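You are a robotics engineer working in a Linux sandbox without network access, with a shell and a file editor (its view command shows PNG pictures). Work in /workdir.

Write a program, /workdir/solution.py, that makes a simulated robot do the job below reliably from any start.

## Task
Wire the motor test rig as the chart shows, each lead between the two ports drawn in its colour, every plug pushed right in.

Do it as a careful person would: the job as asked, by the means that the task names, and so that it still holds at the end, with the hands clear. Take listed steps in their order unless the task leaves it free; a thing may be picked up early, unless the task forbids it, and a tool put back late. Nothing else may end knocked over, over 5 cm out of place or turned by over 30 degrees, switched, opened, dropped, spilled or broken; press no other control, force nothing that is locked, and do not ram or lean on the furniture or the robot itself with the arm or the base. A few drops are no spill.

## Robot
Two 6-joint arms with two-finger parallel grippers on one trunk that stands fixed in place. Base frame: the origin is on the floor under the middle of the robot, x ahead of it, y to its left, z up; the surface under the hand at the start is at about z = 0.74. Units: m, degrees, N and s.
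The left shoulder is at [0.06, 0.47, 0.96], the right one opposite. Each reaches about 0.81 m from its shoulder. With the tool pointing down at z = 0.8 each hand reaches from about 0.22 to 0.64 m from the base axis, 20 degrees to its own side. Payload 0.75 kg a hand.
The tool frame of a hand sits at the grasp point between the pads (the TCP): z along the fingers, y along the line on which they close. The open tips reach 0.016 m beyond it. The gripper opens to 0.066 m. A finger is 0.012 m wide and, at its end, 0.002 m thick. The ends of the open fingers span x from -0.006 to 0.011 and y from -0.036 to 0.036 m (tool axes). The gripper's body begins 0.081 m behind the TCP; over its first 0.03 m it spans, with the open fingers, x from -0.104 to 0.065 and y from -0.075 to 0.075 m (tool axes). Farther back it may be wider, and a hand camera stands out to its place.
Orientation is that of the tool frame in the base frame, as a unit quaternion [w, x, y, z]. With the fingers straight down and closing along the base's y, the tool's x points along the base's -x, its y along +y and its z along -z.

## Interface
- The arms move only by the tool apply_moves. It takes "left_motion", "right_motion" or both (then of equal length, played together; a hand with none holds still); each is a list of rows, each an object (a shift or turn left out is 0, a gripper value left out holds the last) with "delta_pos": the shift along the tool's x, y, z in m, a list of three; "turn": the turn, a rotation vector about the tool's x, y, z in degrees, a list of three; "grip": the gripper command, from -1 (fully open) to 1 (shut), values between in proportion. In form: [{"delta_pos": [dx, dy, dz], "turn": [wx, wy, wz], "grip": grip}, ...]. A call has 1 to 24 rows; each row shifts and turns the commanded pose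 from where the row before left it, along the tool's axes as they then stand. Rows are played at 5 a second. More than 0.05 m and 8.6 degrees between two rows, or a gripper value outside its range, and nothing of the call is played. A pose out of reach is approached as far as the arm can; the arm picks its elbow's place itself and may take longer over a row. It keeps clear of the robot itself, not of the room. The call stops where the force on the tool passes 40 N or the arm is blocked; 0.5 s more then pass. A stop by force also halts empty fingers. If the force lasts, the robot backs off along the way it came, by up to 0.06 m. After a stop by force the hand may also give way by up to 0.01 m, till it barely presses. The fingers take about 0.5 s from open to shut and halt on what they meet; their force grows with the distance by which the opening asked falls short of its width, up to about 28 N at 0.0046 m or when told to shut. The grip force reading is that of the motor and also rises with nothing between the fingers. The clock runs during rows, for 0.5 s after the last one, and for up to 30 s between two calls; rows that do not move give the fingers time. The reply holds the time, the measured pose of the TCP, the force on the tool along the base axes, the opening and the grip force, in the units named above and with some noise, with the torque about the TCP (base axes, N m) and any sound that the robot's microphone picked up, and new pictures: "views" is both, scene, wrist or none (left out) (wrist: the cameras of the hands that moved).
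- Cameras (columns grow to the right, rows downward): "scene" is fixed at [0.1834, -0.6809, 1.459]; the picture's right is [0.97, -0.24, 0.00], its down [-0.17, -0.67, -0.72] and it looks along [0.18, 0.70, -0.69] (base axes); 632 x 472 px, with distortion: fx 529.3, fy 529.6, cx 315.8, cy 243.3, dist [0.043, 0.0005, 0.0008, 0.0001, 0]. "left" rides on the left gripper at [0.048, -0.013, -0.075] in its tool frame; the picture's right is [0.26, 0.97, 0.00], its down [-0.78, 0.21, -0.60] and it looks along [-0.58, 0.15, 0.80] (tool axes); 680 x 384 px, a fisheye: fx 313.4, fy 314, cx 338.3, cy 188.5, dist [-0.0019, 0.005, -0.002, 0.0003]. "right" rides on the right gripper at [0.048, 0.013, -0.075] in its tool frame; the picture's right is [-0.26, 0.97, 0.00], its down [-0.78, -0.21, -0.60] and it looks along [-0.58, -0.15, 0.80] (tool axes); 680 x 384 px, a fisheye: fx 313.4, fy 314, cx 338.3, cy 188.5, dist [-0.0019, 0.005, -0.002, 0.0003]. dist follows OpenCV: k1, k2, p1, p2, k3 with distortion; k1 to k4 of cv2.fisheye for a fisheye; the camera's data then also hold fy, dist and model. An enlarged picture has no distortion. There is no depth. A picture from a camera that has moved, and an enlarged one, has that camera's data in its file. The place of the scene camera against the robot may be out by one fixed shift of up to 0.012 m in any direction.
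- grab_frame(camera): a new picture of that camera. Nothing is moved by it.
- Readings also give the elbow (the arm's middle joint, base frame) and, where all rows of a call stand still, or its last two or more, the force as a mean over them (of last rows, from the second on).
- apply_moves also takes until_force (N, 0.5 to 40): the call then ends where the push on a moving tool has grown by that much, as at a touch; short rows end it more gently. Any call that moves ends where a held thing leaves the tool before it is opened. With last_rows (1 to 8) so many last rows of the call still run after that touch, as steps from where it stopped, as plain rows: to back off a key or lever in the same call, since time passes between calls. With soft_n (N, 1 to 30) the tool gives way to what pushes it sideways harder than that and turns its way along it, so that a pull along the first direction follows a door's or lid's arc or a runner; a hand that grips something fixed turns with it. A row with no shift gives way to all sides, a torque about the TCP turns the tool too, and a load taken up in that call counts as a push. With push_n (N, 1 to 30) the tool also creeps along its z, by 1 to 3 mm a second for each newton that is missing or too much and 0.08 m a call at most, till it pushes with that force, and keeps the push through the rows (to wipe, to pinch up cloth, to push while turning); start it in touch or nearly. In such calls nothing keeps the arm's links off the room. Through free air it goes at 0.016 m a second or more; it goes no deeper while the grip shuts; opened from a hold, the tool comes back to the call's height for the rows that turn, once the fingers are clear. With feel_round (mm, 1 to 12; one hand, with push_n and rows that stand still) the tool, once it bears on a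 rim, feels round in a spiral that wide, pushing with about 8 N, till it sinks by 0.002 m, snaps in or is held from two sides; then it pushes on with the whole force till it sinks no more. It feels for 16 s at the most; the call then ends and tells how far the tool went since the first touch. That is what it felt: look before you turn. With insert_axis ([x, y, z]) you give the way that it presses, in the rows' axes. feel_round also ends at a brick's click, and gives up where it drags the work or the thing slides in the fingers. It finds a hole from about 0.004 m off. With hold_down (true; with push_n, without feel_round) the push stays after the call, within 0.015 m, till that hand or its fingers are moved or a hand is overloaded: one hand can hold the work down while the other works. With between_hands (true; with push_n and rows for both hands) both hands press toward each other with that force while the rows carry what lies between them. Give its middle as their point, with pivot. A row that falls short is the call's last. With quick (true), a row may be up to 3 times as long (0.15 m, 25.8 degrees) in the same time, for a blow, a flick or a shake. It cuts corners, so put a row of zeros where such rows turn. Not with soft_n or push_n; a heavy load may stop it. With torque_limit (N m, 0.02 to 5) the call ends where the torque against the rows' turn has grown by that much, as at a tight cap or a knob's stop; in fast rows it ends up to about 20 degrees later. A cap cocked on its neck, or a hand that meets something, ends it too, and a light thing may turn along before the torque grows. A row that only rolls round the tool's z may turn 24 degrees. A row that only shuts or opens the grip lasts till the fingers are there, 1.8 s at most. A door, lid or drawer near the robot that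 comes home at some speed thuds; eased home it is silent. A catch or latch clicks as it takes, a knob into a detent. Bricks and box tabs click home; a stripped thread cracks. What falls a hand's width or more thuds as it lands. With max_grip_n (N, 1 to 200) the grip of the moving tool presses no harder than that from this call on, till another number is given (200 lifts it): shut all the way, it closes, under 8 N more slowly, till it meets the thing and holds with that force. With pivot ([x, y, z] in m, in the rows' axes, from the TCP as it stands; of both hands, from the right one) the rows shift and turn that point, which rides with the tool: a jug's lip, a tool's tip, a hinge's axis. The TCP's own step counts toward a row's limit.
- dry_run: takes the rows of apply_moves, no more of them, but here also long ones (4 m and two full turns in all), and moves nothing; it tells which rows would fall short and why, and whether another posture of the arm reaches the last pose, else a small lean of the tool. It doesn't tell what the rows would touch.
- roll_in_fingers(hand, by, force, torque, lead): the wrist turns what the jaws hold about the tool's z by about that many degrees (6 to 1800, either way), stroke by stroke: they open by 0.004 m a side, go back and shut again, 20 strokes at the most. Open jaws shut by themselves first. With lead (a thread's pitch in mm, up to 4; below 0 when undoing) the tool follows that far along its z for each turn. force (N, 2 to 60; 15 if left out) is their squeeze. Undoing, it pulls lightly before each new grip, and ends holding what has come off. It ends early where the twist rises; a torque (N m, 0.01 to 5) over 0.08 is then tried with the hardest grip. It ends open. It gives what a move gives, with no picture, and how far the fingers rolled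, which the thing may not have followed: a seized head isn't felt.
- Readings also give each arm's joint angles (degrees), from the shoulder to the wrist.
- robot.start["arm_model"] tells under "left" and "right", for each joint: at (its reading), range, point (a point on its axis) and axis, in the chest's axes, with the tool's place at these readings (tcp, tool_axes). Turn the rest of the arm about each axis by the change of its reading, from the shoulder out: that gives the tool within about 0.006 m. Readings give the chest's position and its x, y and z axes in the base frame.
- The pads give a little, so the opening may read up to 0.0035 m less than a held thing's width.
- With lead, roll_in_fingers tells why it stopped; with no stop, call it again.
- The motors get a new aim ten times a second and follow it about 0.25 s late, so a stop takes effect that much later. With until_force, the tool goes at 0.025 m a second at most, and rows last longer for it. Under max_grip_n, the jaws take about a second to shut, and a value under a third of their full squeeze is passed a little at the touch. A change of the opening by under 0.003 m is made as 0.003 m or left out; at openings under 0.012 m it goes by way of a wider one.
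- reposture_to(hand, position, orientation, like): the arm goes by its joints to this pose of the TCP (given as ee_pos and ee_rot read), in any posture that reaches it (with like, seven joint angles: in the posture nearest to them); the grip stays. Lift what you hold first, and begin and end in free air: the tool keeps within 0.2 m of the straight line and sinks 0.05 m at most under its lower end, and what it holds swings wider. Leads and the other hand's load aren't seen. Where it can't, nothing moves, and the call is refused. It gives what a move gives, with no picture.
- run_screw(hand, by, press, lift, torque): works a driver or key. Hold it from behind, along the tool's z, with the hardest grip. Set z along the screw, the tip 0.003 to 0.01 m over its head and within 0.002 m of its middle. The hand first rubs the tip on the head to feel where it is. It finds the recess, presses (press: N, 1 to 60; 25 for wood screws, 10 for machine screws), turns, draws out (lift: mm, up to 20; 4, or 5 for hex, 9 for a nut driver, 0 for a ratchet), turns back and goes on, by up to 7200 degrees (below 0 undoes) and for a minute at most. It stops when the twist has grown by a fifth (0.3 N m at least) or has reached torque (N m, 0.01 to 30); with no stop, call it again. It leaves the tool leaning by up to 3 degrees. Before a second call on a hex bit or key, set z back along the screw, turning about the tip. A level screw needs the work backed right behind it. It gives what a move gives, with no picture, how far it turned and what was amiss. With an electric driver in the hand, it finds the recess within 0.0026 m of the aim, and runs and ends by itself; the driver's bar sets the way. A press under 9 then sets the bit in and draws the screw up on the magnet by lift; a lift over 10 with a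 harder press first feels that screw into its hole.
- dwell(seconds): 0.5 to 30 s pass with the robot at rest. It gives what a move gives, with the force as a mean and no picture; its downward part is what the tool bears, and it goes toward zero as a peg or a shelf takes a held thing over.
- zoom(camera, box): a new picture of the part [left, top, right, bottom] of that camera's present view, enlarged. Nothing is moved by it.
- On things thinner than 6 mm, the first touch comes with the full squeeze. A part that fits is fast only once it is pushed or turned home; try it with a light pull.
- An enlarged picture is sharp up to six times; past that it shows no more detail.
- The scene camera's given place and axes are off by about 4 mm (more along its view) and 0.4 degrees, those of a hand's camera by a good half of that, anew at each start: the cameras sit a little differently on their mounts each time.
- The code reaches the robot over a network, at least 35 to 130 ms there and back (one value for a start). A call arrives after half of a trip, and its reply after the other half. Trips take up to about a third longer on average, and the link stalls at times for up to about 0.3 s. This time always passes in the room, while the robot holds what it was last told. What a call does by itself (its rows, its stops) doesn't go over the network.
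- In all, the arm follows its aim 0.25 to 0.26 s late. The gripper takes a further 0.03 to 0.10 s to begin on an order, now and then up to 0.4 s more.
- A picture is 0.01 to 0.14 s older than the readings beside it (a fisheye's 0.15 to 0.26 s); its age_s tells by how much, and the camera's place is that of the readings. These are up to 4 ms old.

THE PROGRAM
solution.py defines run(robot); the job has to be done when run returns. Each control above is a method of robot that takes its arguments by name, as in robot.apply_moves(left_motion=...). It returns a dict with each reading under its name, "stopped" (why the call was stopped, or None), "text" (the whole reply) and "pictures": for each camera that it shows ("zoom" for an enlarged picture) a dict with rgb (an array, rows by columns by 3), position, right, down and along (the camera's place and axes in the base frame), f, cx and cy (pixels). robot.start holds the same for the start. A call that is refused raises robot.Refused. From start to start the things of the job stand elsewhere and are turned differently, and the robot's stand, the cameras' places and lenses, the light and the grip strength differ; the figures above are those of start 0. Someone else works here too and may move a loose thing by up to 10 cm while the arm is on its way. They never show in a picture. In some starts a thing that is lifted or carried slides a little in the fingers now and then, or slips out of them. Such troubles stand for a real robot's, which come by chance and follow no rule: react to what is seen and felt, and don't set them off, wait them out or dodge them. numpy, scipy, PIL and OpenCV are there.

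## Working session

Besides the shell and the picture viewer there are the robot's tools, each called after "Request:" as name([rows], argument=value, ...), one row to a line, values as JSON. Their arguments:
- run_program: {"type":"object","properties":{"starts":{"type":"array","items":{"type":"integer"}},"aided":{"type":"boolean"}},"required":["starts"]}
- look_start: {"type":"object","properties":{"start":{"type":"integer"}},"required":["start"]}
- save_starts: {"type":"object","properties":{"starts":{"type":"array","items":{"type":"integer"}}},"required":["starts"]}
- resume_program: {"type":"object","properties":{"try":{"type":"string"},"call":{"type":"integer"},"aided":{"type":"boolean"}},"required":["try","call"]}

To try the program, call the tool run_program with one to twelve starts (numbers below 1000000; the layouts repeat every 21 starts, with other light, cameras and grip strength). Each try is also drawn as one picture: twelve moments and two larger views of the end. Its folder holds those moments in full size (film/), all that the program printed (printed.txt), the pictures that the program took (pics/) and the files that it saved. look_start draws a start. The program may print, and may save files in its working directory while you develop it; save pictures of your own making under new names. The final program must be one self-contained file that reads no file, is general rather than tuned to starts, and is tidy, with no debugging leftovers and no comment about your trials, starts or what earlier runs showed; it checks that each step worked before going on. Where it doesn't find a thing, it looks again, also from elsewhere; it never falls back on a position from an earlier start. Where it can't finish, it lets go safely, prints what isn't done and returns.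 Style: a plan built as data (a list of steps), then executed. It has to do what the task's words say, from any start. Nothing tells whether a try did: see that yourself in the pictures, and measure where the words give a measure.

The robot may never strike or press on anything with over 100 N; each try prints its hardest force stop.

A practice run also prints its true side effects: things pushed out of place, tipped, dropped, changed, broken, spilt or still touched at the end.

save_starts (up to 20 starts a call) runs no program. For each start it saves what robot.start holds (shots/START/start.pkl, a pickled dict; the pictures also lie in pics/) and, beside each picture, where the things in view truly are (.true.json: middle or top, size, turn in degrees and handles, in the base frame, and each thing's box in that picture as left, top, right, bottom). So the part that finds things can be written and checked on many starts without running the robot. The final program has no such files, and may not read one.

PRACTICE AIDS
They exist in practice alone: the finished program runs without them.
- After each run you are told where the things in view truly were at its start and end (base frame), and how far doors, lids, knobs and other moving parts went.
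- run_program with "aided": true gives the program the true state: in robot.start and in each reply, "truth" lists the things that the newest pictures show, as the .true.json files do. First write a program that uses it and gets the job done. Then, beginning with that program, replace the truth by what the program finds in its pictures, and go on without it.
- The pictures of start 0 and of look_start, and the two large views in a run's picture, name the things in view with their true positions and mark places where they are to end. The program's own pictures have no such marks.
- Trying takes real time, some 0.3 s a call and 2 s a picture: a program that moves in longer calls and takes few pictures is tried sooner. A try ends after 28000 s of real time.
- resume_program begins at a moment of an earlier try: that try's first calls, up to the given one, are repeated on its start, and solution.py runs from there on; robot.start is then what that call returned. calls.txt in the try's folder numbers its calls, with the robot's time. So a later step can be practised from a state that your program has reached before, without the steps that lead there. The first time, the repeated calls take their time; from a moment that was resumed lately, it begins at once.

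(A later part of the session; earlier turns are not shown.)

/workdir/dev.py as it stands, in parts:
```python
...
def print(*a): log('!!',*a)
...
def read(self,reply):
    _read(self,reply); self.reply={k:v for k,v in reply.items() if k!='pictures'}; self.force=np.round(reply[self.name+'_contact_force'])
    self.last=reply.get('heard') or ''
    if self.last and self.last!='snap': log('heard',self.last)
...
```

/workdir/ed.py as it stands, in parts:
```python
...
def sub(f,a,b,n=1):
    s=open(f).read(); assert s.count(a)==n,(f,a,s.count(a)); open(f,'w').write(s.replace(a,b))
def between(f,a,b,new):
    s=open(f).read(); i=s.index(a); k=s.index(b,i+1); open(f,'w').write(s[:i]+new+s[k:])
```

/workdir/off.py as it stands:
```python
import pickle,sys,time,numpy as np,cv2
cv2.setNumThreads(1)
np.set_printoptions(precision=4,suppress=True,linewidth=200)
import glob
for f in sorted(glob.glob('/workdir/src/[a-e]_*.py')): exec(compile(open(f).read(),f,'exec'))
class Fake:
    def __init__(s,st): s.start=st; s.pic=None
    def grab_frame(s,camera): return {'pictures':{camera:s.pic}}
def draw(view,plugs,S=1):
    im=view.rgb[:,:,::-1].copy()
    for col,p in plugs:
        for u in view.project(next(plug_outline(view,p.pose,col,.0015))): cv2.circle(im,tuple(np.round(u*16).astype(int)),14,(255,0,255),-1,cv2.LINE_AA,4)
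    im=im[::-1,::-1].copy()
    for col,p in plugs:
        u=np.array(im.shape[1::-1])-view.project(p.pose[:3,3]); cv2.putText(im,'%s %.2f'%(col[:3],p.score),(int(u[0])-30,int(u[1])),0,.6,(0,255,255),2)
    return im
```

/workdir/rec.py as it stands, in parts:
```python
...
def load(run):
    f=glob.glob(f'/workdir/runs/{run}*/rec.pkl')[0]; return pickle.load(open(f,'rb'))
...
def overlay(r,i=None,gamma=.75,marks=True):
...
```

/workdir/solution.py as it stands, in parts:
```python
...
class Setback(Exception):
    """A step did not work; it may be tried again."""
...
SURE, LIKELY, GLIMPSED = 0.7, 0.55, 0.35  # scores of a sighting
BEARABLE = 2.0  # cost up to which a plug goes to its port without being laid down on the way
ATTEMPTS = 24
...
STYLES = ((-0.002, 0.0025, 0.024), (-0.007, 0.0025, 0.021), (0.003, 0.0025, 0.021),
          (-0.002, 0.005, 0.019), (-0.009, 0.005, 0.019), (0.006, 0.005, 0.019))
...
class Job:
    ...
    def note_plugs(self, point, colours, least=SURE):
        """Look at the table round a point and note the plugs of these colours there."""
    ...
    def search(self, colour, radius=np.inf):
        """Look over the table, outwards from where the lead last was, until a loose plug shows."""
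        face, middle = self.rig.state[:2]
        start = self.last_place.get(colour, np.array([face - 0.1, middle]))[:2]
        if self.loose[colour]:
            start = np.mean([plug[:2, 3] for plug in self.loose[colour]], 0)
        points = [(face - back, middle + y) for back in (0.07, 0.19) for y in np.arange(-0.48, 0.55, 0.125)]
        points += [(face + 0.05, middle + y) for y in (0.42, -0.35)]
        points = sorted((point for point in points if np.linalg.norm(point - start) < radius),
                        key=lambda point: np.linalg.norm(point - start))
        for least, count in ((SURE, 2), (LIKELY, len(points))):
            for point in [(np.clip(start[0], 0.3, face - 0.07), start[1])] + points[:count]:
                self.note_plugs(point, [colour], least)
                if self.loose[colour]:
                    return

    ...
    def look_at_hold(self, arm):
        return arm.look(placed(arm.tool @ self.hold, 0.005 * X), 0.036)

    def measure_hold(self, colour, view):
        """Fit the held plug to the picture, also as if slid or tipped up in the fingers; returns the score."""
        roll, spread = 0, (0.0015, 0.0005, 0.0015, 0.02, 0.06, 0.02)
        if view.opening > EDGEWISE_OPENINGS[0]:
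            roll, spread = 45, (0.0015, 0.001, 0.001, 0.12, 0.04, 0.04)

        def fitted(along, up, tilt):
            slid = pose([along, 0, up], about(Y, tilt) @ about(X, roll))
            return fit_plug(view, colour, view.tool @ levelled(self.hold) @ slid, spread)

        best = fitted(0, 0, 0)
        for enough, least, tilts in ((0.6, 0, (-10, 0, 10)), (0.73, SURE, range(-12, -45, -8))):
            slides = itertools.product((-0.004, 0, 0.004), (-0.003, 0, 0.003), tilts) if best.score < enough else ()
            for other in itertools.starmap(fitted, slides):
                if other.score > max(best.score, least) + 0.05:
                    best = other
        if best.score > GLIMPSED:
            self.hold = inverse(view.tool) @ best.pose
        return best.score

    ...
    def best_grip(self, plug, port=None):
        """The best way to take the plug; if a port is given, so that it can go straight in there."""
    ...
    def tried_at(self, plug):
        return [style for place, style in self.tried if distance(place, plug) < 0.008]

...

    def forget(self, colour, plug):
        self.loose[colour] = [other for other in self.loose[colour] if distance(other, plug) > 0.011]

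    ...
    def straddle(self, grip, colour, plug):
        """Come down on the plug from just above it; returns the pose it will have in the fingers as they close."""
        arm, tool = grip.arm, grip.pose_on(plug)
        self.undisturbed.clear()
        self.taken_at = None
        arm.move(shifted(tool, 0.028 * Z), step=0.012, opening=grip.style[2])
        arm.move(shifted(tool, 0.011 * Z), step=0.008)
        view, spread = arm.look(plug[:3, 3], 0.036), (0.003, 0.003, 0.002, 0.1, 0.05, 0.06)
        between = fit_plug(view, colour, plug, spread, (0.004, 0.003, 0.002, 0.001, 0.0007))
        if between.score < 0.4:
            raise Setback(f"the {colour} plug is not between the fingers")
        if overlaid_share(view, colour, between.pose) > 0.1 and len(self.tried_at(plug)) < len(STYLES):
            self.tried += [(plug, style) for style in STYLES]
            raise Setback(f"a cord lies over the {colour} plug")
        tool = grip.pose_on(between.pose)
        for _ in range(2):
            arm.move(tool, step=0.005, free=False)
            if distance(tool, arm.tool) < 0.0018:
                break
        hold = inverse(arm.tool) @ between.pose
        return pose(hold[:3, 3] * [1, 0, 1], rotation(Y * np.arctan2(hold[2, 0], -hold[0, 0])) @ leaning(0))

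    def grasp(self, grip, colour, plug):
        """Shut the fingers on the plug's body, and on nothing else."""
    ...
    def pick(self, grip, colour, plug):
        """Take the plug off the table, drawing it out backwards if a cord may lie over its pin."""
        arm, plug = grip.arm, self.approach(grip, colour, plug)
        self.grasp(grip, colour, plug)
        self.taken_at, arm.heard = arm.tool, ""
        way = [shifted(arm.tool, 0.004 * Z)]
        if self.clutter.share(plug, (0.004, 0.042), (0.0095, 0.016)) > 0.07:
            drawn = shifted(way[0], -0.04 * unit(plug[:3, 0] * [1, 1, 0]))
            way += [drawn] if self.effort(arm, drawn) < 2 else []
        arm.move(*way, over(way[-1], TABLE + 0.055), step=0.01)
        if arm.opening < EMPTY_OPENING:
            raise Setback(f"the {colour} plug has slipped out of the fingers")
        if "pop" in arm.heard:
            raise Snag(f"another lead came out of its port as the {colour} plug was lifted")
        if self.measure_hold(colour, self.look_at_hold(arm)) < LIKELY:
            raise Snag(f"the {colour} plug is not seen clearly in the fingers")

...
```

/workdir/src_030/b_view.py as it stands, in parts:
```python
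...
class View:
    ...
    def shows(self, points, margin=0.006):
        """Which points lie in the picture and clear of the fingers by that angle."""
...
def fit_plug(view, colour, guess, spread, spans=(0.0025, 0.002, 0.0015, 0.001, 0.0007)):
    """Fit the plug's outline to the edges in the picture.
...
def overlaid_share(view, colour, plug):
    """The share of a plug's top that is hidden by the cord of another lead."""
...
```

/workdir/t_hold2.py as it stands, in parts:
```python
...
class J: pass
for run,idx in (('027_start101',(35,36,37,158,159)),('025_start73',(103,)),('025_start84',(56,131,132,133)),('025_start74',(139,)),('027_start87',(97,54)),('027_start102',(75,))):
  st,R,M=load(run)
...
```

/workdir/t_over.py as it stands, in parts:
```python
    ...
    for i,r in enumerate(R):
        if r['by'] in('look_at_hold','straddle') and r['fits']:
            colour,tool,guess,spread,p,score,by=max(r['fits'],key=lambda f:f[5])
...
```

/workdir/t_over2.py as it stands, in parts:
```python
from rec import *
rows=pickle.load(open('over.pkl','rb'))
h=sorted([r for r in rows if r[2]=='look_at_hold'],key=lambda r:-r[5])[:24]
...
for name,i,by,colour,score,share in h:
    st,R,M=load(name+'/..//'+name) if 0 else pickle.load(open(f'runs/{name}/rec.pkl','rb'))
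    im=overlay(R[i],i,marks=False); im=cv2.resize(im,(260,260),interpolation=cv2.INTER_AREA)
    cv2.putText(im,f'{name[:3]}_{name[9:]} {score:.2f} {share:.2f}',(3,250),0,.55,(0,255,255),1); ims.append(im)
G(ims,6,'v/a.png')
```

View /workdir/v/a.png

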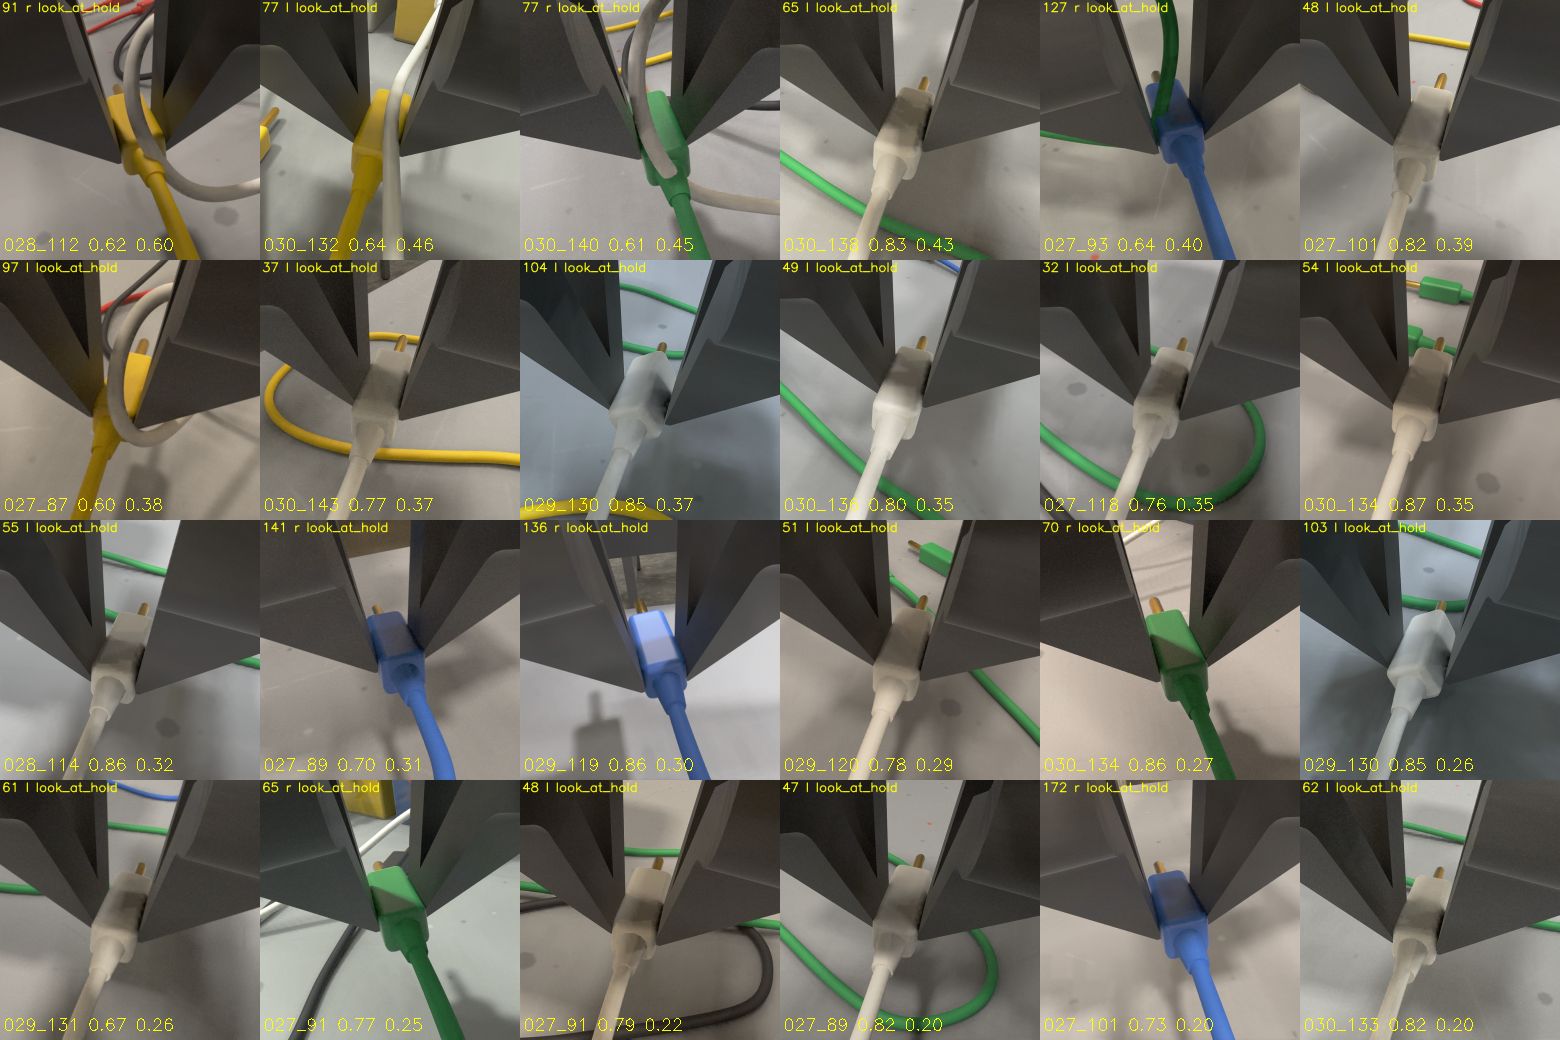

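```bash
cd /workdir && cat > t_over3.py <<'E'
from rec import *
rows=pickle.load(open('over.pkl','rb'))
d={(r[0],r[1]):r for r in rows}
cases=[('028_start112',90),('030_start132',76),('030_start140',76),('027_start93',126),('027_start87',96)]
s=sorted([r for r in rows if r[2]=='straddle' and r[4]>=.4 and r[5]>0.02],key=lambda r:-r[5])
print(len([r for r in rows if r[2]=='straddle']),len(s),[round(r[5],2) for r in s])
h=[d[c] for c in cases]+[r for r in s if (r[0],r[1]) not in cases][:19]
ims=[]
for name,i,by,colour,score,share in h:
    st,R,M=pickle.load(open(f'runs/{name}/rec.pkl','rb'))
    im=overlay(R[i],i,marks=False); im=cv2.resize(im,(260,260),interpolation=cv2.INTER_AREA)
    cv2.putText(im,f'{name[:3]}_{name[9:]} {score:.2f} {share:.2f}',(3,250),0,.55,(0,255,255),1); ims.append(im)
G(ims,6,'v/a.png')
E
python3 t_over3.py
```

```text
726 24 [np.float64(1.0), np.float64(0.96), np.float64(0.88), np.float64(0.71), np.float64(0.56), np.float64(0.35), np.float64(0.34), np.float64(0.33), np.float64(0.29), np.float64(0.29), np.float64(0.23), np.float64(0.21), np.float64(0.21), np.float64(0.2), np.float64(0.19), np.float64(0.14), np.float64(0.07), np.float64(0.05), np.float64(0.05), np.float64(0.04), np.float64(0.03), np.float64(0.03), np.float64(0.03), np.float64(0.02)]
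```

View /workdir/v/a.png

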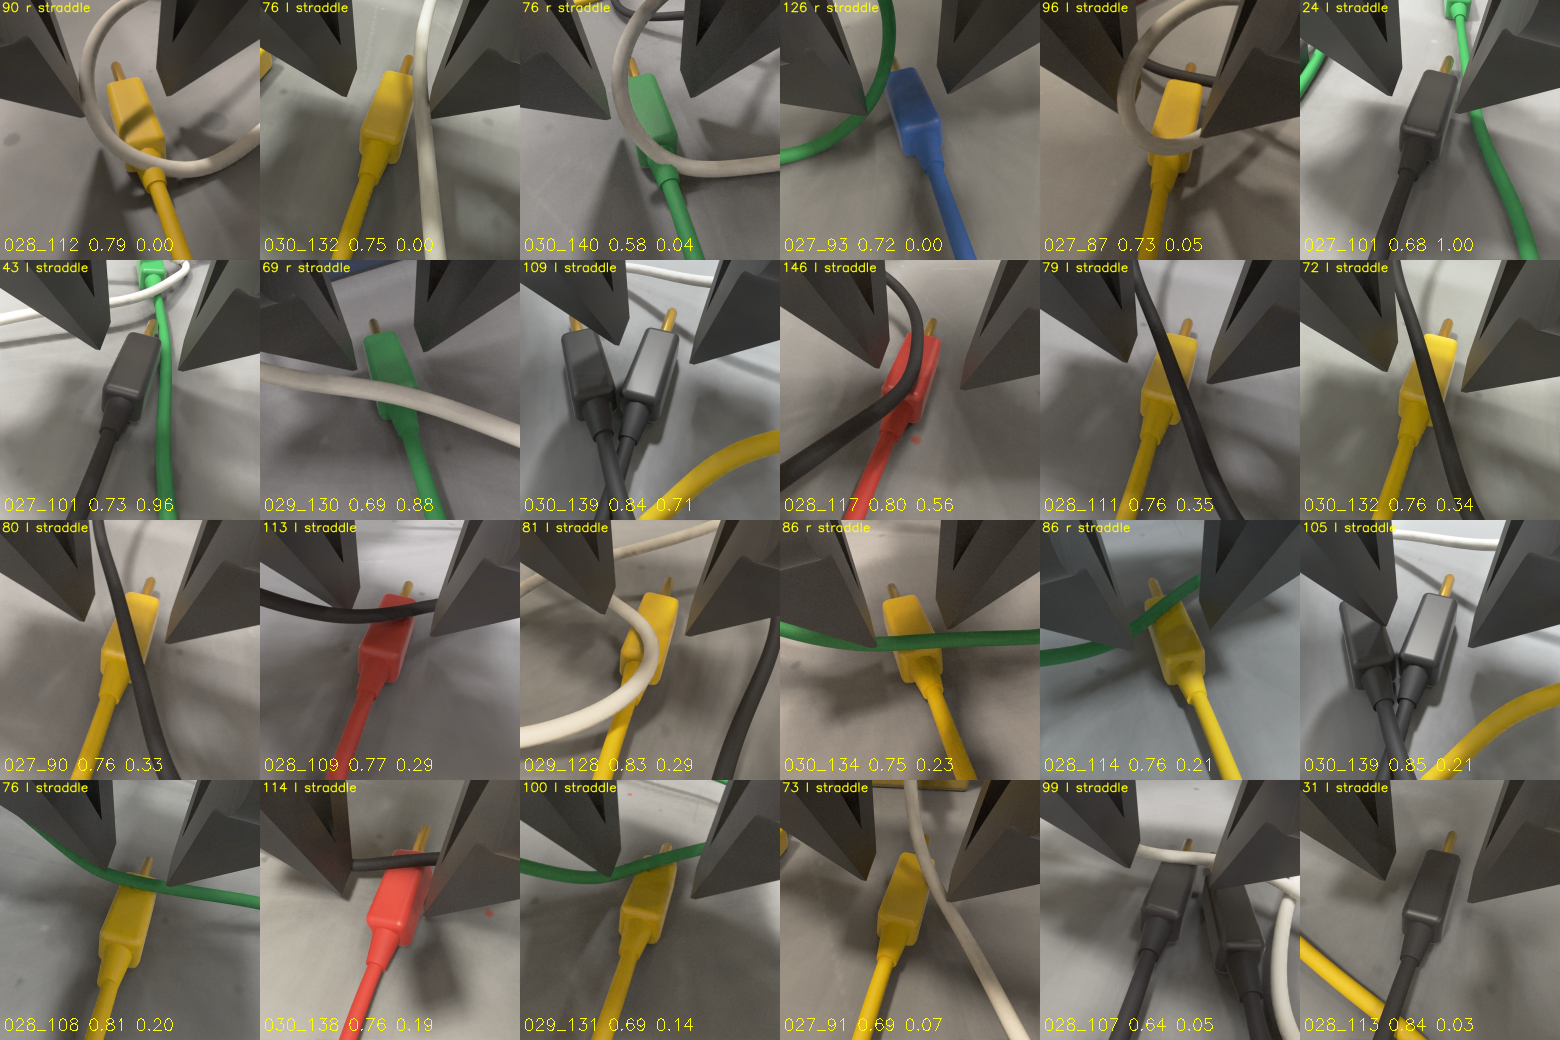

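```bash
cd /workdir && python3 - <<'E'
from ed import *
sub(E,'''        if overlaid_share(view, colour, between.pose) > 0.1 and len(self.tried_at(plug)) < len(STYLES):
            self.tried += [(plug, style) for style in STYLES]
            raise Setback(f"a cord lies over the {colour} plug")
''','''        if overlaid_share(view, colour, between.pose) > 0.1:
            self.shun(colour, plug)
''')
sub(E,'''    def forget(self, colour, plug):''','''    def shun(self, colour, plug):
        """Leave a plug with a cord over it, unless it has been left before and is still the best to be had."""
        if len(self.tried_at(plug)) < len(STYLES):
            self.tried += [(plug, style) for style in STYLES]
            self.hold = None
            raise Setback(f"a cord lies over the {colour} plug")

    def forget(self, colour, plug):''')
sub(E,'''        self.grasp(grip, colour, plug)
        self.taken_at, arm.heard = arm.tool, ""
''','''        self.grasp(grip, colour, plug)
        view = self.look_at_hold(arm)
        held = fit_plug(view, colour, view.tool @ self.hold, HELD_SPREAD)
        if held.score < SURE and overlaid_share(view, colour, held.pose) > 0.33:
            self.shun(colour, plug)
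        self.taken_at, arm.heard = arm.tool, ""
''')
sub(E,'''        roll, spread = 0, (0.0015, 0.0005, 0.0015, 0.02, 0.06, 0.02)
''','''        roll, spread = 0, HELD_SPREAD
''')
sub(E,'''BEARABLE = 2.0''','''HELD_SPREAD = (0.0015, 0.0005, 0.0015, 0.02, 0.06, 0.02)  # how far a held plug may be shifted and turned
BEARABLE = 2.0''')
sub(E,'''"""Look over the table, outwards from where the lead last was, until a loose plug shows."""''','''"""Look over the table, outwards from where the lead last was, until a loose plug shows within reach."""''')
sub(E,'''                self.note_plugs(point, [colour], least)
                if self.loose[colour]:
''','''                self.note_plugs(point, [colour], least)
                if any(self.best_grip(plug).cost < np.inf for plug in self.loose[colour]):
''')
E
grep -n "def fit_plug" -A32 src/b_view.py; ./build.sh dev.py; python3 -c "import ast;ast.parse(open('solution.py').read())"; cat summ.py
```

```text
192:def fit_plug(view, colour, guess, spread, spans=(0.0025, 0.002, 0.0015, 0.001, 0.0007)):
193-    """Fit the plug's outline to the edges in the picture.
194-
195-    `spread` is how far it may be from the guess, along and about its own axes. The score is
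196-    the share of the outline that has an edge.
197-    """
198-    own_axes = np.kron(np.eye(2), guess[:3, :3])
199-    pixel = view.pixel_size(guess[:3, 3])
200-    prior = own_axes @ np.diag((max(0.0004, 2 * pixel) / np.array(spread)) ** 2) @ own_axes.T
201-    plug = guess
202-    for span in spans:
203-        span = max(span, 2.5 * pixel)
204-        points, normals, part = plug_outline(view, plug, colour)
205-        if len(points) < 25:
206-            return Sighting(plug, 0.0)
207-
208-        def contrast(inside, outside):
209-            body, pin = (view.sample(inside, view.cue(name)) - view.sample(outside, view.cue(name))
210-                         for name in (colour, "brass"))
211-            if colour in ("white", "black"):
212-                body = 2 * np.maximum(body, -0.25 * body)
213-            return ramp(np.where(part[:, None] == 1, pin, body), -0.1, 0.5)
214-
215-        offsets, strength = view.edge_offsets(points, normals, span, contrast)
216-        weights = ramp(strength, 0.5, 4) * np.where(part == 2, 0.4, 1)
217-        rows = np.c_[normals, np.cross(points - plug[:3, 3], normals)]
218-        step, _ = robust_solution(rows, offsets, weights, span / 3, prior, difference(guess, plug))
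219-        plug = nudged(plug, step)
220-    matched = (np.abs(offsets - rows @ step) < max(0.0003, pixel)) & (strength > 1.5)
221-    return Sighting(plug, matched.mean())
222-
223-
224-def plug_spots(view, colour, centre, reach):
1972 solution.py
import sys,re,glob
SHORT=[('has moved','mv'),('not where it was seen','gone'),('not between','nbtw'),('closed to (\\S+)','cl\\1'),('not seen in the fingers','nsif'),('sits badly','bad'),('does not go in','NOIN'),('not go right in','NOHOME'),('limit at (\\d+)','F\\1'),('left the tool','SLIP'),('lies over','OVER'),('slipped out','SLIP0'),('cannot reach','reach'),('out of reach','oor'),('no loose','NOLOOSE'),('cannot be gripped','NOGRIP'),('no place','NOPLACE'),('not wired','FAILED'),('be lined','NOLINE'),('blocked','BLOCK')]
for f in sorted(glob.glob(f'runs/{sys.argv[1]}*/log.txt')):
    seated=end='?';out=[];cur=None;segs=[]
    for l in open(f):
        m=re.match(r'\[p(-?\d+) c(\d+)\] (.*)',l)
        if not m: segs.append(['',l.strip()]); continue
        p,c,t=m.groups()
        if t.startswith('seated'): seated=t
        if t.startswith('=== wire'): cur=[t.split()[2][:3]+':']; segs.append(cur); continue
        if t.startswith('end'): end=f'{t} s, {p} pics, {c} calls'
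        if cur is None:
            if t.startswith('!!') or 'Trace' in t: segs.append(['',t])
            continue
        if t.startswith('!!'):
            for a,b in SHORT:
                k=re.search(a,t)
                if k: cur.append(k.expand(b)+('' if b=='mv' else '@'+p)); break
            else: cur.append(t+'@'+p)
        elif t in('pass_across','move_over','start_afresh','silent','behind','again'): cur.append({'p':'P','m':'M'}.get(t[0],t[-6:].upper())+'@'+p)
        elif t.startswith(' hold') and float(t.split()[-2])>.0125: cur.append('EDGE%s@%s'%(t.split()[-1],p))
        elif t.startswith(' style'): cur.append('s'+t[-1])
        elif t.startswith('heard'): cur.append(t[6:]+'@'+p)
        elif t.startswith(' inspect'):
            v=re.findall(r'-?\d+\.\d*',t)
            if 'None' in t: cur.append('iNone@'+p)
            elif float(v[0])<-.7: cur.append('iOUT%s@%s'%(v[0],p))
        elif t.startswith('  push') and 'snap' in t: cur.append('*'+t.split()[1])
    print(f.split('/')[1],end,seated)
    def comp(s):
        o=[]
        for w in s:
            if o and o[-1][0].split('@')[0]==w.split('@')[0]: o[-1][1]+=1
            else: o.append([w,1])
        return ' '.join(w+(f'x{n}' if n>1 else '') for w,n in o)
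    print('   '+' | '.join(comp(s)[:int(sys.argv[2]) if len(sys.argv)>2 else 200] for s in segs if len(s)>1))
```

Request:
run_program(starts=[147,148,149,150,151,152,153,154,155,156,157,161])

```text
start 147: the program ran to its end; ended at 783 s after 478 calls; force stops 0; side effects: none; picture: runs/031_start147/film.png
truly, at the start (base frame, m): red test lead middle [0.266, 0.265, 0.743]; red plug middle [0.374, 0.322, 0.746], turned -74.0 degrees; red plug middle [0.389, 0.27, 0.746], turned -75.0 degrees; black test lead middle [0.275, 0.103, 0.743]; black plug middle [0.391, 0.095, 0.746], turned -107.0 degrees; black plug middle [0.388, 0.043, 0.746], turned -112.0 degrees; white test lead middle [0.313, -0.157, 0.743]; white plug middle [0.432, -0.183, 0.746], turned -115.0 degrees; white plug middle [0.409, -0.231, 0.746], turned -115.0 degrees; yellow test lead middle [0.301, 0.19, 0.743]; yellow plug middle [0.43, 0.214, 0.746], turned -90.0 degrees; yellow plug middle [0.411, 0.162, 0.746], turned -89.0 degrees; blue test lead middle [0.269, -0.289, 0.743]; blue plug middle [0.392, -0.291, 0.746], turned -103.0 degrees; blue plug middle [0.38, -0.343, 0.746], turned -103.0 degrees; green test lead middle [0.283, -0.044, 0.743]
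truly, at the end (base frame, m): red test lead middle [0.37, 0.16, 0.766]; red plug middle [0.477, 0.265, 0.785], turned -90.0 degrees; red plug middle [0.477, 0.055, 0.785], turned -90.0 degrees; black test lead middle [0.37, 0.124, 0.763]; black plug middle [0.477, 0.225, 0.785], turned -90.0 degrees; black plug middle [0.477, 0.022, 0.785], turned -90.0 degrees; white test lead middle [0.364, 0.059, 0.763]; white plug middle [0.476, 0.13, 0.785], turned -90.0 degrees; white plug middle [0.476, -0.011, 0.785], turned -90.0 degrees; yellow test lead middle [0.369, -0.125, 0.774]; yellow plug middle [0.477, -0.044, 0.785], turned -91.0 degrees; yellow plug middle [0.477, -0.192, 0.785], turned -81.0 degrees; blue test lead middle [0.365, -0.165, 0.769]; blue plug middle [0.477, -0.077, 0.785], turned -90.0 degrees; blue plug middle [0.477, -0.258, 0.785], turned -90.0 degrees; green test lead middle [0.362, -0.168, 0.763]
seated [0, 1, 2, 3, 4, 5, 6, 7, 8, 9, 10, 11]

start 148: the program ran to its end; ended at 806 s after 489 calls; force stops 1, the hardest at 40 N; side effects: none; picture: runs/031_start148/film.png
truly, at the start (base frame, m): red test lead middle [0.471, 0.506, 0.743]; red plug middle [0.586, 0.548, 0.746], turned -83.0 degrees; red plug middle [0.593, 0.495, 0.746], turned -83.0 degrees; black test lead middle [0.312, 0.235, 0.744]; black plug middle [0.429, 0.208, 0.746], turned -117.0 degrees; black plug middle [0.411, 0.159, 0.746], turned -119.0 degrees; white test lead middle [0.356, 0.002, 0.743]; white plug middle [0.476, -0.006, 0.746], turned -106.0 degrees; white plug middle [0.465, -0.06, 0.746], turned -111.0 degrees; yellow test lead middle [0.357, 0.29, 0.743]; yellow plug middle [0.478, 0.313, 0.746], turned -92.0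 degrees; yellow plug middle [0.475, 0.259, 0.746], turned -91.0 degrees; blue test lead middle [0.446, -0.239, 0.743]; blue plug middle [0.561, -0.195, 0.746], turned -82.0 degrees; blue plug middle [0.569, -0.249, 0.746], turned -82.0 degrees; green test lead middle [0.304, 0.079, 0.744]
truly, at the end (base frame, m): red test lead middle [0.42, 0.31, 0.765]; red plug middle [0.527, 0.415, 0.785], turned -90.0 degrees; red plug middle [0.527, 0.205, 0.785], turned -90.0 degrees; black test lead middle [0.42, 0.273, 0.763]; black plug middle [0.527, 0.375, 0.785], turned -90.0 degrees; black plug middle [0.527, 0.172, 0.785], turned -90.0 degrees; white test lead middle [0.413, 0.211, 0.762]; white plug middle [0.526, 0.28, 0.785], turned -91.0 degrees; white plug middle [0.526, 0.139, 0.785], turned -90.0 degrees; yellow test lead middle [0.43, 0.033, 0.765]; yellow plug middle [0.527, -0.042, 0.785], turned -90.0 degrees; yellow plug middle [0.527, 0.106, 0.785], turned -90.0 degrees; blue test lead middle [0.417, -0.018, 0.764]; blue plug middle [0.527, 0.073, 0.785], turned -90.0 degrees; blue plug middle [0.527, -0.108, 0.785], turned -90.0 degrees; green test lead middle [0.427, -0.015, 0.762]
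seated [0, 1, 2, 3, 4, 5, 6, 7, 8, 9, 10, 11]

start 149: the program ran to its end; ended at 909 s after 548 calls; force stops 0; side effects: none; picture: runs/031_start149/film.png
truly, at the start (base frame, m): red test lead middle [0.269, 0.2, 0.745]; red plug middle [0.391, 0.23, 0.746], turned -88.0 degrees; red plug middle [0.385, 0.173, 0.747], turned -88.0 degrees; black test lead middle [0.336, 0.153, 0.744]; black plug middle [0.45, 0.094, 0.746], turned -127.0 degrees; black plug middle [0.406, 0.058, 0.746], turned -127.0 degrees; white test lead middle [0.307, -0.232, 0.743]; white plug middle [0.391, -0.143, 0.746], turned -56.0 degrees; white plug middle [0.421, -0.187, 0.746], turned -56.0 degrees; yellow test lead middle [0.33, 0.186, 0.744]; yellow plug middle [0.45, 0.193, 0.746], turned -99.0 degrees; yellow plug middle [0.446, 0.14, 0.746], turned -103.0 degrees; blue test lead middle [0.353, -0.325, 0.743]; blue plug middle [0.466, -0.276, 0.746], turned -79.0 degrees; blue plug middle [0.476, -0.329, 0.746], turned -79.0 degrees; green test lead middle [0.372, -0.097, 0.743]
truly, at the end (base frame, m): red test lead middle [0.42, 0.16, 0.766]; red plug middle [0.527, 0.265, 0.785], turned -90.0 degrees; red plug middle [0.527, 0.055, 0.785], turned -90.0 degrees; black test lead middle [0.423, 0.108, 0.765]; black plug middle [0.527, 0.225, 0.785], turned -105.0 degrees; black plug middle [0.527, 0.022, 0.785], turned -90.0 degrees; white test lead middle [0.432, 0.078, 0.766]; white plug middle [0.526, -0.011, 0.785], turned -90.0 degrees; white plug middle [0.526, 0.13, 0.785], turned -90.0 degrees; yellow test lead middle [0.429, -0.118, 0.769]; yellow plug middle [0.527, -0.192, 0.785], turned -90.0 degrees; yellow plug middle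 [0.527, -0.044, 0.785], turned -89.0 degrees; blue test lead middle [0.416, -0.165, 0.767]; blue plug middle [0.527, -0.077, 0.785], turned -90.0 degrees; blue plug middle [0.527, -0.258, 0.785], turned -90.0 degrees; green test lead middle [0.412, -0.167, 0.761]
seated [0, 1, 2, 3, 4, 5, 6, 7, 8, 9, 10, 11]

start 150: the program ran to its end; ended at 1028 s after 600 calls; force stops 0; side effects: none; picture: runs/031_start150/film.png
truly, at the start (base frame, m): red test lead middle [0.294, 0.349, 0.743]; red plug middle [0.394, 0.427, 0.746], turned -66.0 degrees; red plug middle [0.414, 0.366, 0.746], turned -65.0 degrees; black test lead middle [0.343, 0.173, 0.743]; black plug middle [0.456, 0.219, 0.746], turned -80.0 degrees; black plug middle [0.466, 0.165, 0.746], turned -80.0 degrees; white test lead middle [0.361, -0.087, 0.743]; white plug middle [0.467, -0.026, 0.746], turned -73.0 degrees; white plug middle [0.483, -0.077, 0.746], turned -73.0 degrees; yellow test lead middle [0.361, 0.315, 0.744]; yellow plug middle [0.463, 0.323, 0.746], turned -111.0 degrees; yellow plug middle [0.49, 0.264, 0.746], turned -105.0 degrees; blue test lead middle [0.273, -0.261, 0.743]; blue plug middle [0.359, -0.173, 0.746], turned -57.0 degrees; blue plug middle [0.388, -0.218, 0.746], turned -57.0 degrees; green test lead middle [0.327, 0.083, 0.743]
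truly, at the end (base frame, m): red test lead middle [0.421, 0.262, 0.767]; red plug middle [0.527, 0.365, 0.785], turned -90.0 degrees; red plug middle [0.527, 0.155, 0.785], turned -128.0 degrees; black test lead middle [0.42, 0.223, 0.763]; black plug middle [0.527, 0.325, 0.785], turned -90.0 degrees; black plug middle [0.527, 0.122, 0.785], turned -90.0 degrees; white test lead middle [0.448, 0.105, 0.781]; white plug middle [0.526, 0.089, 0.785], turned 106.0 degrees; white plug middle [0.526, 0.23, 0.785], turned 150.0 degrees; yellow test lead middle [0.449, -0.012, 0.768]; yellow plug middle [0.527, -0.092, 0.785], turned -90.0 degrees; yellow plug middle [0.527, 0.056, 0.785], turned -90.0 degrees; blue test lead middle [0.42, -0.064, 0.777]; blue plug middle [0.527, -0.158, 0.785], turned -90.0 degrees; blue plug middle [0.527, 0.023, 0.785], turned 90.0 degrees; green test lead middle [0.412, -0.066, 0.762]
seated [0, 1, 2, 3, 4, 5, 6, 7, 8, 9, 10, 11]

start 151: the program ran to its end; ended at 982 s after 538 calls; force stops 0; side effects: none; picture: runs/031_start151/film.png
truly, at the start (base frame, m): red test lead middle [0.312, 0.325, 0.743]; red plug middle [0.425, 0.277, 0.746], turned -126.0 degrees; red plug middle [0.394, 0.233, 0.746], turned -126.0 degrees; black test lead middle [0.319, 0.063, 0.744]; black plug middle [0.441, 0.074, 0.746], turned -98.0 degrees; black plug middle [0.434, 0.02, 0.746], turned -98.0 degrees; white test lead middle [0.303, -0.178, 0.743]; white plug middle [0.424, -0.186, 0.746], turned -107.0 degrees; white plug middle [0.409, -0.238, 0.746], turned -107.0 degrees; yellow test lead middle [0.354, 0.125, 0.743]; yellow plug middle [0.454, 0.195, 0.746], turned -68.0 degrees; yellow plug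 middle [0.475, 0.145, 0.746], turned -68.0 degrees; blue test lead middle [0.48, -0.353, 0.743]; blue plug middle [0.595, -0.397, 0.746], turned -124.0 degrees; blue plug middle [0.565, -0.442, 0.746], turned -124.0 degrees; green test lead middle [0.345, -0.063, 0.743]
truly, at the end (base frame, m): red test lead middle [0.425, 0.105, 0.778]; red plug middle [0.527, 0.005, 0.785], turned 88.0 degrees; red plug middle [0.527, 0.215, 0.785], turned -90.0 degrees; black test lead middle [0.42, 0.073, 0.764]; black plug middle [0.527, 0.175, 0.785], turned -90.0 degrees; black plug middle [0.527, -0.028, 0.785], turned -90.0 degrees; white test lead middle [0.423, 0.039, 0.779]; white plug middle [0.526, 0.08, 0.785], turned 92.0 degrees; white plug middle [0.526, -0.061, 0.785], turned -91.0 degrees; yellow test lead middle [0.426, -0.156, 0.769]; yellow plug middle [0.527, -0.242, 0.785], turned -90.0 degrees; yellow plug middle [0.527, -0.094, 0.785], turned 78.0 degrees; blue test lead middle [0.415, -0.219, 0.771]; blue plug middle [0.527, -0.127, 0.785], turned -90.0 degrees; blue plug middle [0.527, -0.308, 0.785], turned -90.0 degrees; green test lead middle [0.411, -0.216, 0.763]
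seated [0, 1, 2, 3, 4, 5, 6, 7, 8, 9, 10, 11]

start 152: the program ran to its end; ended at 857 s after 483 calls; force stops 0; side effects: none; picture: runs/031_start152/film.png
truly, at the start (base frame, m): red test lead middle [0.334, 0.391, 0.743]; red plug middle [0.456, 0.409, 0.746], turned -94.0 degrees; red plug middle [0.452, 0.355, 0.746], turned -94.0 degrees; black test lead middle [0.366, 0.175, 0.743]; black plug middle [0.485, 0.207, 0.746], turned -88.0 degrees; black plug middle [0.487, 0.153, 0.746], turned -88.0 degrees; white test lead middle [0.311, -0.135, 0.744]; white plug middle [0.41, -0.064, 0.746], turned -69.0 degrees; white plug middle [0.431, -0.114, 0.746], turned -68.0 degrees; yellow test lead middle [0.344, 0.29, 0.743]; yellow plug middle [0.465, 0.311, 0.746], turned -93.0 degrees; yellow plug middle [0.462, 0.257, 0.746], turned -93.0 degrees; blue test lead middle [0.365, -0.181, 0.743]; blue plug middle [0.484, -0.211, 0.746], turned -116.0 degrees; blue plug middle [0.46, -0.259, 0.746], turned -116.0 degrees; green test lead middle [0.364, -0.03, 0.743]
truly, at the end (base frame, m): red test lead middle [0.422, 0.248, 0.766]; red plug middle [0.527, 0.365, 0.785], turned -90.0 degrees; red plug middle [0.527, 0.155, 0.785], turned -90.0 degrees; black test lead middle [0.421, 0.23, 0.763]; black plug middle [0.527, 0.325, 0.785], turned -90.0 degrees; black plug middle [0.527, 0.122, 0.785], turned -90.0 degrees; white test lead middle [0.426, 0.169, 0.774]; white plug middle [0.526, 0.089, 0.785], turned 80.0 degrees; white plug middle [0.526, 0.23, 0.785], turned -90.0 degrees; yellow test lead middle [0.427, -0.016, 0.766]; yellow plug middle [0.527, -0.092, 0.785], turned -90.0 degrees; yellow plug middle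 [0.527, 0.056, 0.785], turned -90.0 degrees; blue test lead middle [0.457, -0.066, 0.779]; green test lead middle [0.412, -0.066, 0.761]; green plug middle [0.527, -0.01, 0.785], turned -90.0 degrees; green plug middle [0.527, -0.125, 0.785], turned -90.0 degrees
seated [0, 1, 2, 3, 4, 5, 6, 7, 8, 9, 10, 11]

start 153: the program ran to its end; ended at 791 s after 490 calls; force stops 0; side effects: none; picture: runs/031_start153/film.png
truly, at the start (base frame, m): red test lead middle [0.37, 0.358, 0.743]; red plug middle [0.492, 0.344, 0.746], turned -109.0 degrees; red plug middle [0.474, 0.293, 0.746], turned -109.0 degrees; black test lead middle [0.326, 0.052, 0.743]; black plug middle [0.454, 0.05, 0.746], turned -101.0 degrees; black plug middle [0.431, 0.004, 0.746], turned -99.0 degrees; white test lead middle [0.355, -0.156, 0.743]; white plug middle [0.477, -0.16, 0.746], turned -105.0 degrees; white plug middle [0.463, -0.212, 0.746], turned -105.0 degrees; yellow test lead middle [0.3, 0.135, 0.743]; yellow plug middle [0.414, 0.18, 0.746], turned -81.0 degrees; yellow plug middle [0.422, 0.127, 0.746], turned -81.0 degrees; blue test lead middle [0.376, -0.362, 0.743]; blue plug middle [0.496, -0.336, 0.746], turned -91.0 degrees; blue plug middle [0.495, -0.39, 0.746], turned -91.0 degrees; green test lead middle [0.323, -0.055, 0.743]
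truly, at the end (base frame, m): red test lead middle [0.42, 0.16, 0.765]; red plug middle [0.527, 0.265, 0.785], turned -90.0 degrees; red plug middle [0.527, 0.055, 0.785], turned -90.0 degrees; black test lead middle [0.42, 0.123, 0.763]; black plug middle [0.527, 0.225, 0.785], turned -90.0 degrees; black plug middle [0.527, 0.022, 0.785], turned -90.0 degrees; white test lead middle [0.413, 0.059, 0.763]; white plug middle [0.526, 0.13, 0.785], turned -90.0 degrees; white plug middle [0.526, -0.011, 0.785], turned -90.0 degrees; yellow test lead middle [0.428, -0.113, 0.769]; yellow plug middle [0.527, -0.192, 0.785], turned -90.0 degrees; yellow plug middle [0.527, -0.044, 0.785], turned 87.0 degrees; blue test lead middle [0.416, -0.162, 0.766]; blue plug middle [0.527, -0.077, 0.785], turned -90.0 degrees; blue plug middle [0.527, -0.258, 0.785], turned -90.0 degrees; green test lead middle [0.413, -0.18, 0.764]
seated [0, 1, 2, 3, 4, 5, 6, 7, 8, 9, 10, 11]

start 154: the program ran to its end; ended at 819 s after 490 calls; force stops 0; side effects: none; picture: runs/031_start154/film.png
truly, at the start (base frame, m): red test lead middle [0.312, 0.332, 0.744]; red plug middle [0.416, 0.397, 0.746], turned -71.0 degrees; red plug middle [0.433, 0.346, 0.746], turned -71.0 degrees; black test lead middle [0.351, 0.084, 0.743]; black plug middle [0.447, 0.159, 0.746], turned -65.0 degrees; black plug middle [0.47, 0.11, 0.746], turned -65.0 degrees; white test lead middle [0.368, -0.08, 0.743]; white plug middle [0.486, -0.048, 0.746], turned -88.0 degrees; white plug middle [0.488, -0.102, 0.746], turned -88.0 degrees; yellow test lead middle [0.363, 0.284, 0.743]; yellow plug middle [0.486, 0.277, 0.746], turned -106.0 degrees; yellow plug middle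 [0.471, 0.225, 0.746], turned -106.0 degrees; blue test lead middle [0.313, -0.25, 0.743]; blue plug middle [0.393, -0.157, 0.746], turned -53.0 degrees; blue plug middle [0.425, -0.2, 0.746], turned -53.0 degrees; green test lead middle [0.314, 0.015, 0.744]
truly, at the end (base frame, m): red test lead middle [0.418, 0.258, 0.775]; red plug middle [0.527, 0.365, 0.785], turned -90.0 degrees; red plug middle [0.527, 0.155, 0.785], turned -90.0 degrees; black test lead middle [0.42, 0.223, 0.763]; black plug middle [0.527, 0.325, 0.785], turned -90.0 degrees; black plug middle [0.527, 0.122, 0.785], turned -90.0 degrees; white test lead middle [0.414, 0.159, 0.767]; white plug middle [0.526, 0.089, 0.785], turned 92.0 degrees; white plug middle [0.526, 0.23, 0.785], turned 78.0 degrees; yellow test lead middle [0.414, -0.018, 0.762]; yellow plug middle [0.527, 0.056, 0.785], turned -90.0 degrees; yellow plug middle [0.527, -0.092, 0.785], turned -90.0 degrees; blue test lead middle [0.42, -0.063, 0.778]; green test lead middle [0.412, -0.065, 0.763]; green plug middle [0.527, -0.01, 0.785], turned -90.0 degrees; green plug middle [0.527, -0.125, 0.785], turned -90.0 degrees
seated [0, 1, 2, 3, 4, 5, 6, 7, 8, 9, 10, 11]

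start 155: the program ran to its end; ended at 881 s after 525 calls; force stops 0; side effects: none; picture: runs/031_start155/film.png
truly, at the start (base frame, m): red test lead middle [0.341, 0.459, 0.743]; red plug middle [0.456, 0.415, 0.746], turned -124.0 degrees; red plug middle [0.425, 0.37, 0.746], turned -124.0 degrees; black test lead middle [0.317, 0.038, 0.743]; black plug middle [0.409, 0.119, 0.746], turned -61.0 degrees; black plug middle [0.435, 0.072, 0.746], turned -61.0 degrees; white test lead middle [0.311, -0.156, 0.743]; white plug middle [0.423, -0.116, 0.746], turned -86.0 degrees; white plug middle [0.434, -0.169, 0.746], turned -85.0 degrees; yellow test lead middle [0.285, 0.16, 0.743]; yellow plug middle [0.394, 0.217, 0.746], turned -75.0 degrees; yellow plug middle [0.407, 0.164, 0.746], turned -75.0 degrees; blue test lead middle [0.275, -0.238, 0.743]; blue plug middle [0.396, -0.257, 0.746], turned -112.0 degrees; blue plug middle [0.376, -0.308, 0.746], turned -112.0 degrees; green test lead middle [0.289, -0.064, 0.743]
truly, at the end (base frame, m): red test lead middle [0.369, 0.21, 0.771]; red plug middle [0.477, 0.315, 0.785], turned -90.0 degrees; red plug middle [0.477, 0.105, 0.785], turned -90.0 degrees; black test lead middle [0.37, 0.173, 0.764]; black plug middle [0.477, 0.275, 0.785], turned -90.0 degrees; black plug middle [0.477, 0.072, 0.785], turned -90.0 degrees; white test lead middle [0.37, 0.102, 0.77]; white plug middle [0.476, 0.039, 0.785], turned 92.0 degrees; yellow test lead middle [0.387, -0.052, 0.773]; yellow plug middle [0.477, 0.006, 0.785], turned -90.0 degrees; yellow plug middle [0.477, -0.142, 0.785], turned 90.0 degrees; blue test lead middle [0.365, -0.118, 0.769]; blue plug middle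 [0.477, -0.027, 0.785], turned -90.0 degrees; blue plug middle [0.477, -0.208, 0.785], turned -90.0 degrees; green test lead middle [0.362, -0.115, 0.761]; green plug middle [0.477, -0.06, 0.785], turned -90.0 degrees
seated [0, 1, 2, 3, 4, 5, 6, 7, 8, 9, 10, 11]

start 156: the program ran to its end; ended at 763 s after 471 calls; force stops 0; side effects: none; picture: runs/031_start156/film.png
truly, at the start (base frame, m): red test lead middle [0.317, 0.39, 0.743]; red plug middle [0.439, 0.404, 0.746], turned -96.0 degrees; red plug middle [0.434, 0.35, 0.746], turned -96.0 degrees; black test lead middle [0.315, 0.166, 0.743]; black plug middle [0.436, 0.142, 0.746], turned -114.0 degrees; black plug middle [0.414, 0.093, 0.746], turned -114.0 degrees; white test lead middle [0.264, -0.14, 0.743]; white plug middle [0.383, -0.112, 0.746], turned -89.0 degrees; white plug middle [0.383, -0.166, 0.746], turned -89.0 degrees; yellow test lead middle [0.322, 0.264, 0.743]; yellow plug middle [0.44, 0.3, 0.746], turned -86.0 degrees; yellow plug middle [0.444, 0.247, 0.746], turned -86.0 degrees; blue test lead middle [0.287, -0.333, 0.743]; blue plug middle [0.363, -0.236, 0.746], turned -51.0 degrees; blue plug middle [0.397, -0.278, 0.746], turned -51.0 degrees; green test lead middle [0.295, -0.039, 0.743]
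truly, at the end (base frame, m): red test lead middle [0.37, 0.21, 0.766]; red plug middle [0.477, 0.315, 0.785], turned -90.0 degrees; red plug middle [0.477, 0.105, 0.785], turned -90.0 degrees; black test lead middle [0.37, 0.174, 0.762]; black plug middle [0.477, 0.275, 0.785], turned -90.0 degrees; black plug middle [0.477, 0.072, 0.785], turned -90.0 degrees; white test lead middle [0.409, 0.068, 0.787]; white plug middle [0.476, 0.039, 0.785], turned -90.0 degrees; white plug middle [0.476, 0.18, 0.785], turned -89.0 degrees; yellow test lead middle [0.374, -0.078, 0.773]; yellow plug middle [0.477, -0.142, 0.785], turned -2.0 degrees; yellow plug middle [0.477, 0.006, 0.785], turned -90.0 degrees; blue test lead middle [0.366, -0.114, 0.768]; blue plug middle [0.477, -0.027, 0.785], turned -90.0 degrees; blue plug middle [0.477, -0.208, 0.785], turned -90.0 degrees; green test lead middle [0.375, -0.135, 0.792]
seated [0, 1, 2, 3, 4, 5, 6, 7, 8, 9, 10, 11]

start 157: the program ran to its end; ended at 846 s after 499 calls; force stops 0; side effects: none; picture: runs/031_start157/film.png
truly, at the start (base frame, m): red test lead middle [0.384, 0.489, 0.743]; red plug middle [0.499, 0.444, 0.746], turned -124.0 degrees; red plug middle [0.468, 0.399, 0.746], turned -124.0 degrees; black test lead middle [0.333, 0.093, 0.746]; black plug middle [0.413, 0.172, 0.746], turned -67.0 degrees; black plug middle [0.458, 0.136, 0.746], turned -62.0 degrees; white test lead middle [0.333, -0.03, 0.743]; white plug middle [0.45, -0.065, 0.746], turned -119.0 degrees; white plug middle [0.424, -0.112, 0.746], turned -119.0 degrees; yellow test lead middle [0.31, 0.345, 0.743]; yellow plug middle [0.43, 0.322, 0.746], turned -114.0 degrees; yellow plug middle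 [0.409, 0.272, 0.746], turned -114.0 degrees; blue test lead middle [0.338, -0.143, 0.743]; blue plug middle [0.459, -0.162, 0.746], turned -111.0 degrees; blue plug middle [0.439, -0.212, 0.746], turned -111.0 degrees; green test lead middle [0.358, 0.074, 0.743]
truly, at the end (base frame, m): red test lead middle [0.42, 0.26, 0.765]; red plug middle [0.527, 0.365, 0.785], turned -90.0 degrees; red plug middle [0.527, 0.155, 0.785], turned -90.0 degrees; black test lead middle [0.42, 0.224, 0.763]; black plug middle [0.527, 0.325, 0.785], turned -90.0 degrees; black plug middle [0.527, 0.122, 0.785], turned -90.0 degrees; white test lead middle [0.429, 0.163, 0.766]; white plug middle [0.526, 0.089, 0.785], turned -90.0 degrees; white plug middle [0.526, 0.23, 0.785], turned -90.0 degrees; yellow test lead middle [0.474, -0.062, 0.77]; yellow plug middle [0.527, -0.092, 0.785], turned -90.0 degrees; yellow plug middle [0.527, 0.056, 0.785], turned -90.0 degrees; blue test lead middle [0.479, -0.094, 0.767]; blue plug middle [0.527, -0.158, 0.785], turned -90.0 degrees; green test lead middle [0.411, -0.066, 0.764]; green plug middle [0.527, -0.01, 0.785], turned -90.0 degrees
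seated [0, 1, 2, 3, 4, 5, 6, 7, 8, 9, 10, 11]

start 161: the program ran to its end; ended at 961 s after 552 calls; force stops 0; side effects: none; picture: runs/031_start161/film.png
truly, at the start (base frame, m): red test lead middle [0.301, 0.353, 0.743]; red plug middle [0.398, 0.428, 0.746], turned -65.0 degrees; red plug middle [0.421, 0.379, 0.746], turned -65.0 degrees; black test lead middle [0.307, 0.017, 0.745]; black plug middle [0.387, 0.112, 0.746], turned -53.0 degrees; black plug middle [0.417, 0.068, 0.746], turned -52.0 degrees; white test lead middle [0.264, -0.094, 0.743]; white plug middle [0.384, -0.118, 0.746], turned -114.0 degrees; white plug middle [0.362, -0.167, 0.746], turned -114.0 degrees; yellow test lead middle [0.296, 0.213, 0.743]; yellow plug middle [0.415, 0.247, 0.746], turned -87.0 degrees; yellow plug middle [0.417, 0.193, 0.746], turned -87.0 degrees; blue test lead middle [0.372, -0.315, 0.743]; blue plug middle [0.491, -0.283, 0.746], turned -88.0 degrees; blue plug middle [0.493, -0.337, 0.746], turned -88.0 degrees; green test lead middle [0.301, -0.005, 0.744]
truly, at the end (base frame, m): red test lead middle [0.369, 0.21, 0.771]; red plug middle [0.477, 0.315, 0.785], turned -90.0 degrees; red plug middle [0.477, 0.105, 0.785], turned -90.0 degrees; black test lead middle [0.37, 0.174, 0.765]; black plug middle [0.477, 0.275, 0.785], turned -90.0 degrees; black plug middle [0.477, 0.072, 0.785], turned -90.0 degrees; white test lead middle [0.371, 0.102, 0.77]; white plug middle [0.476, 0.039, 0.785], turned 92.0 degrees; white plug middle [0.476, 0.18, 0.785], turned -90.0 degrees; yellow test lead middle [0.364, -0.07, 0.762]; yellow plug middle [0.477, 0.006, 0.785], turned -90.0 degrees; yellow plug middle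 [0.477, -0.142, 0.785], turned -90.0 degrees; blue test lead middle [0.396, -0.108, 0.774]; blue plug middle [0.477, -0.027, 0.785], turned -90.0 degrees; blue plug middle [0.477, -0.208, 0.785], turned -90.0 degrees; green test lead middle [0.362, -0.114, 0.762]
seated [0, 1, 2, 3, 4, 5, 6, 7, 8, 9, 10, 11]
```

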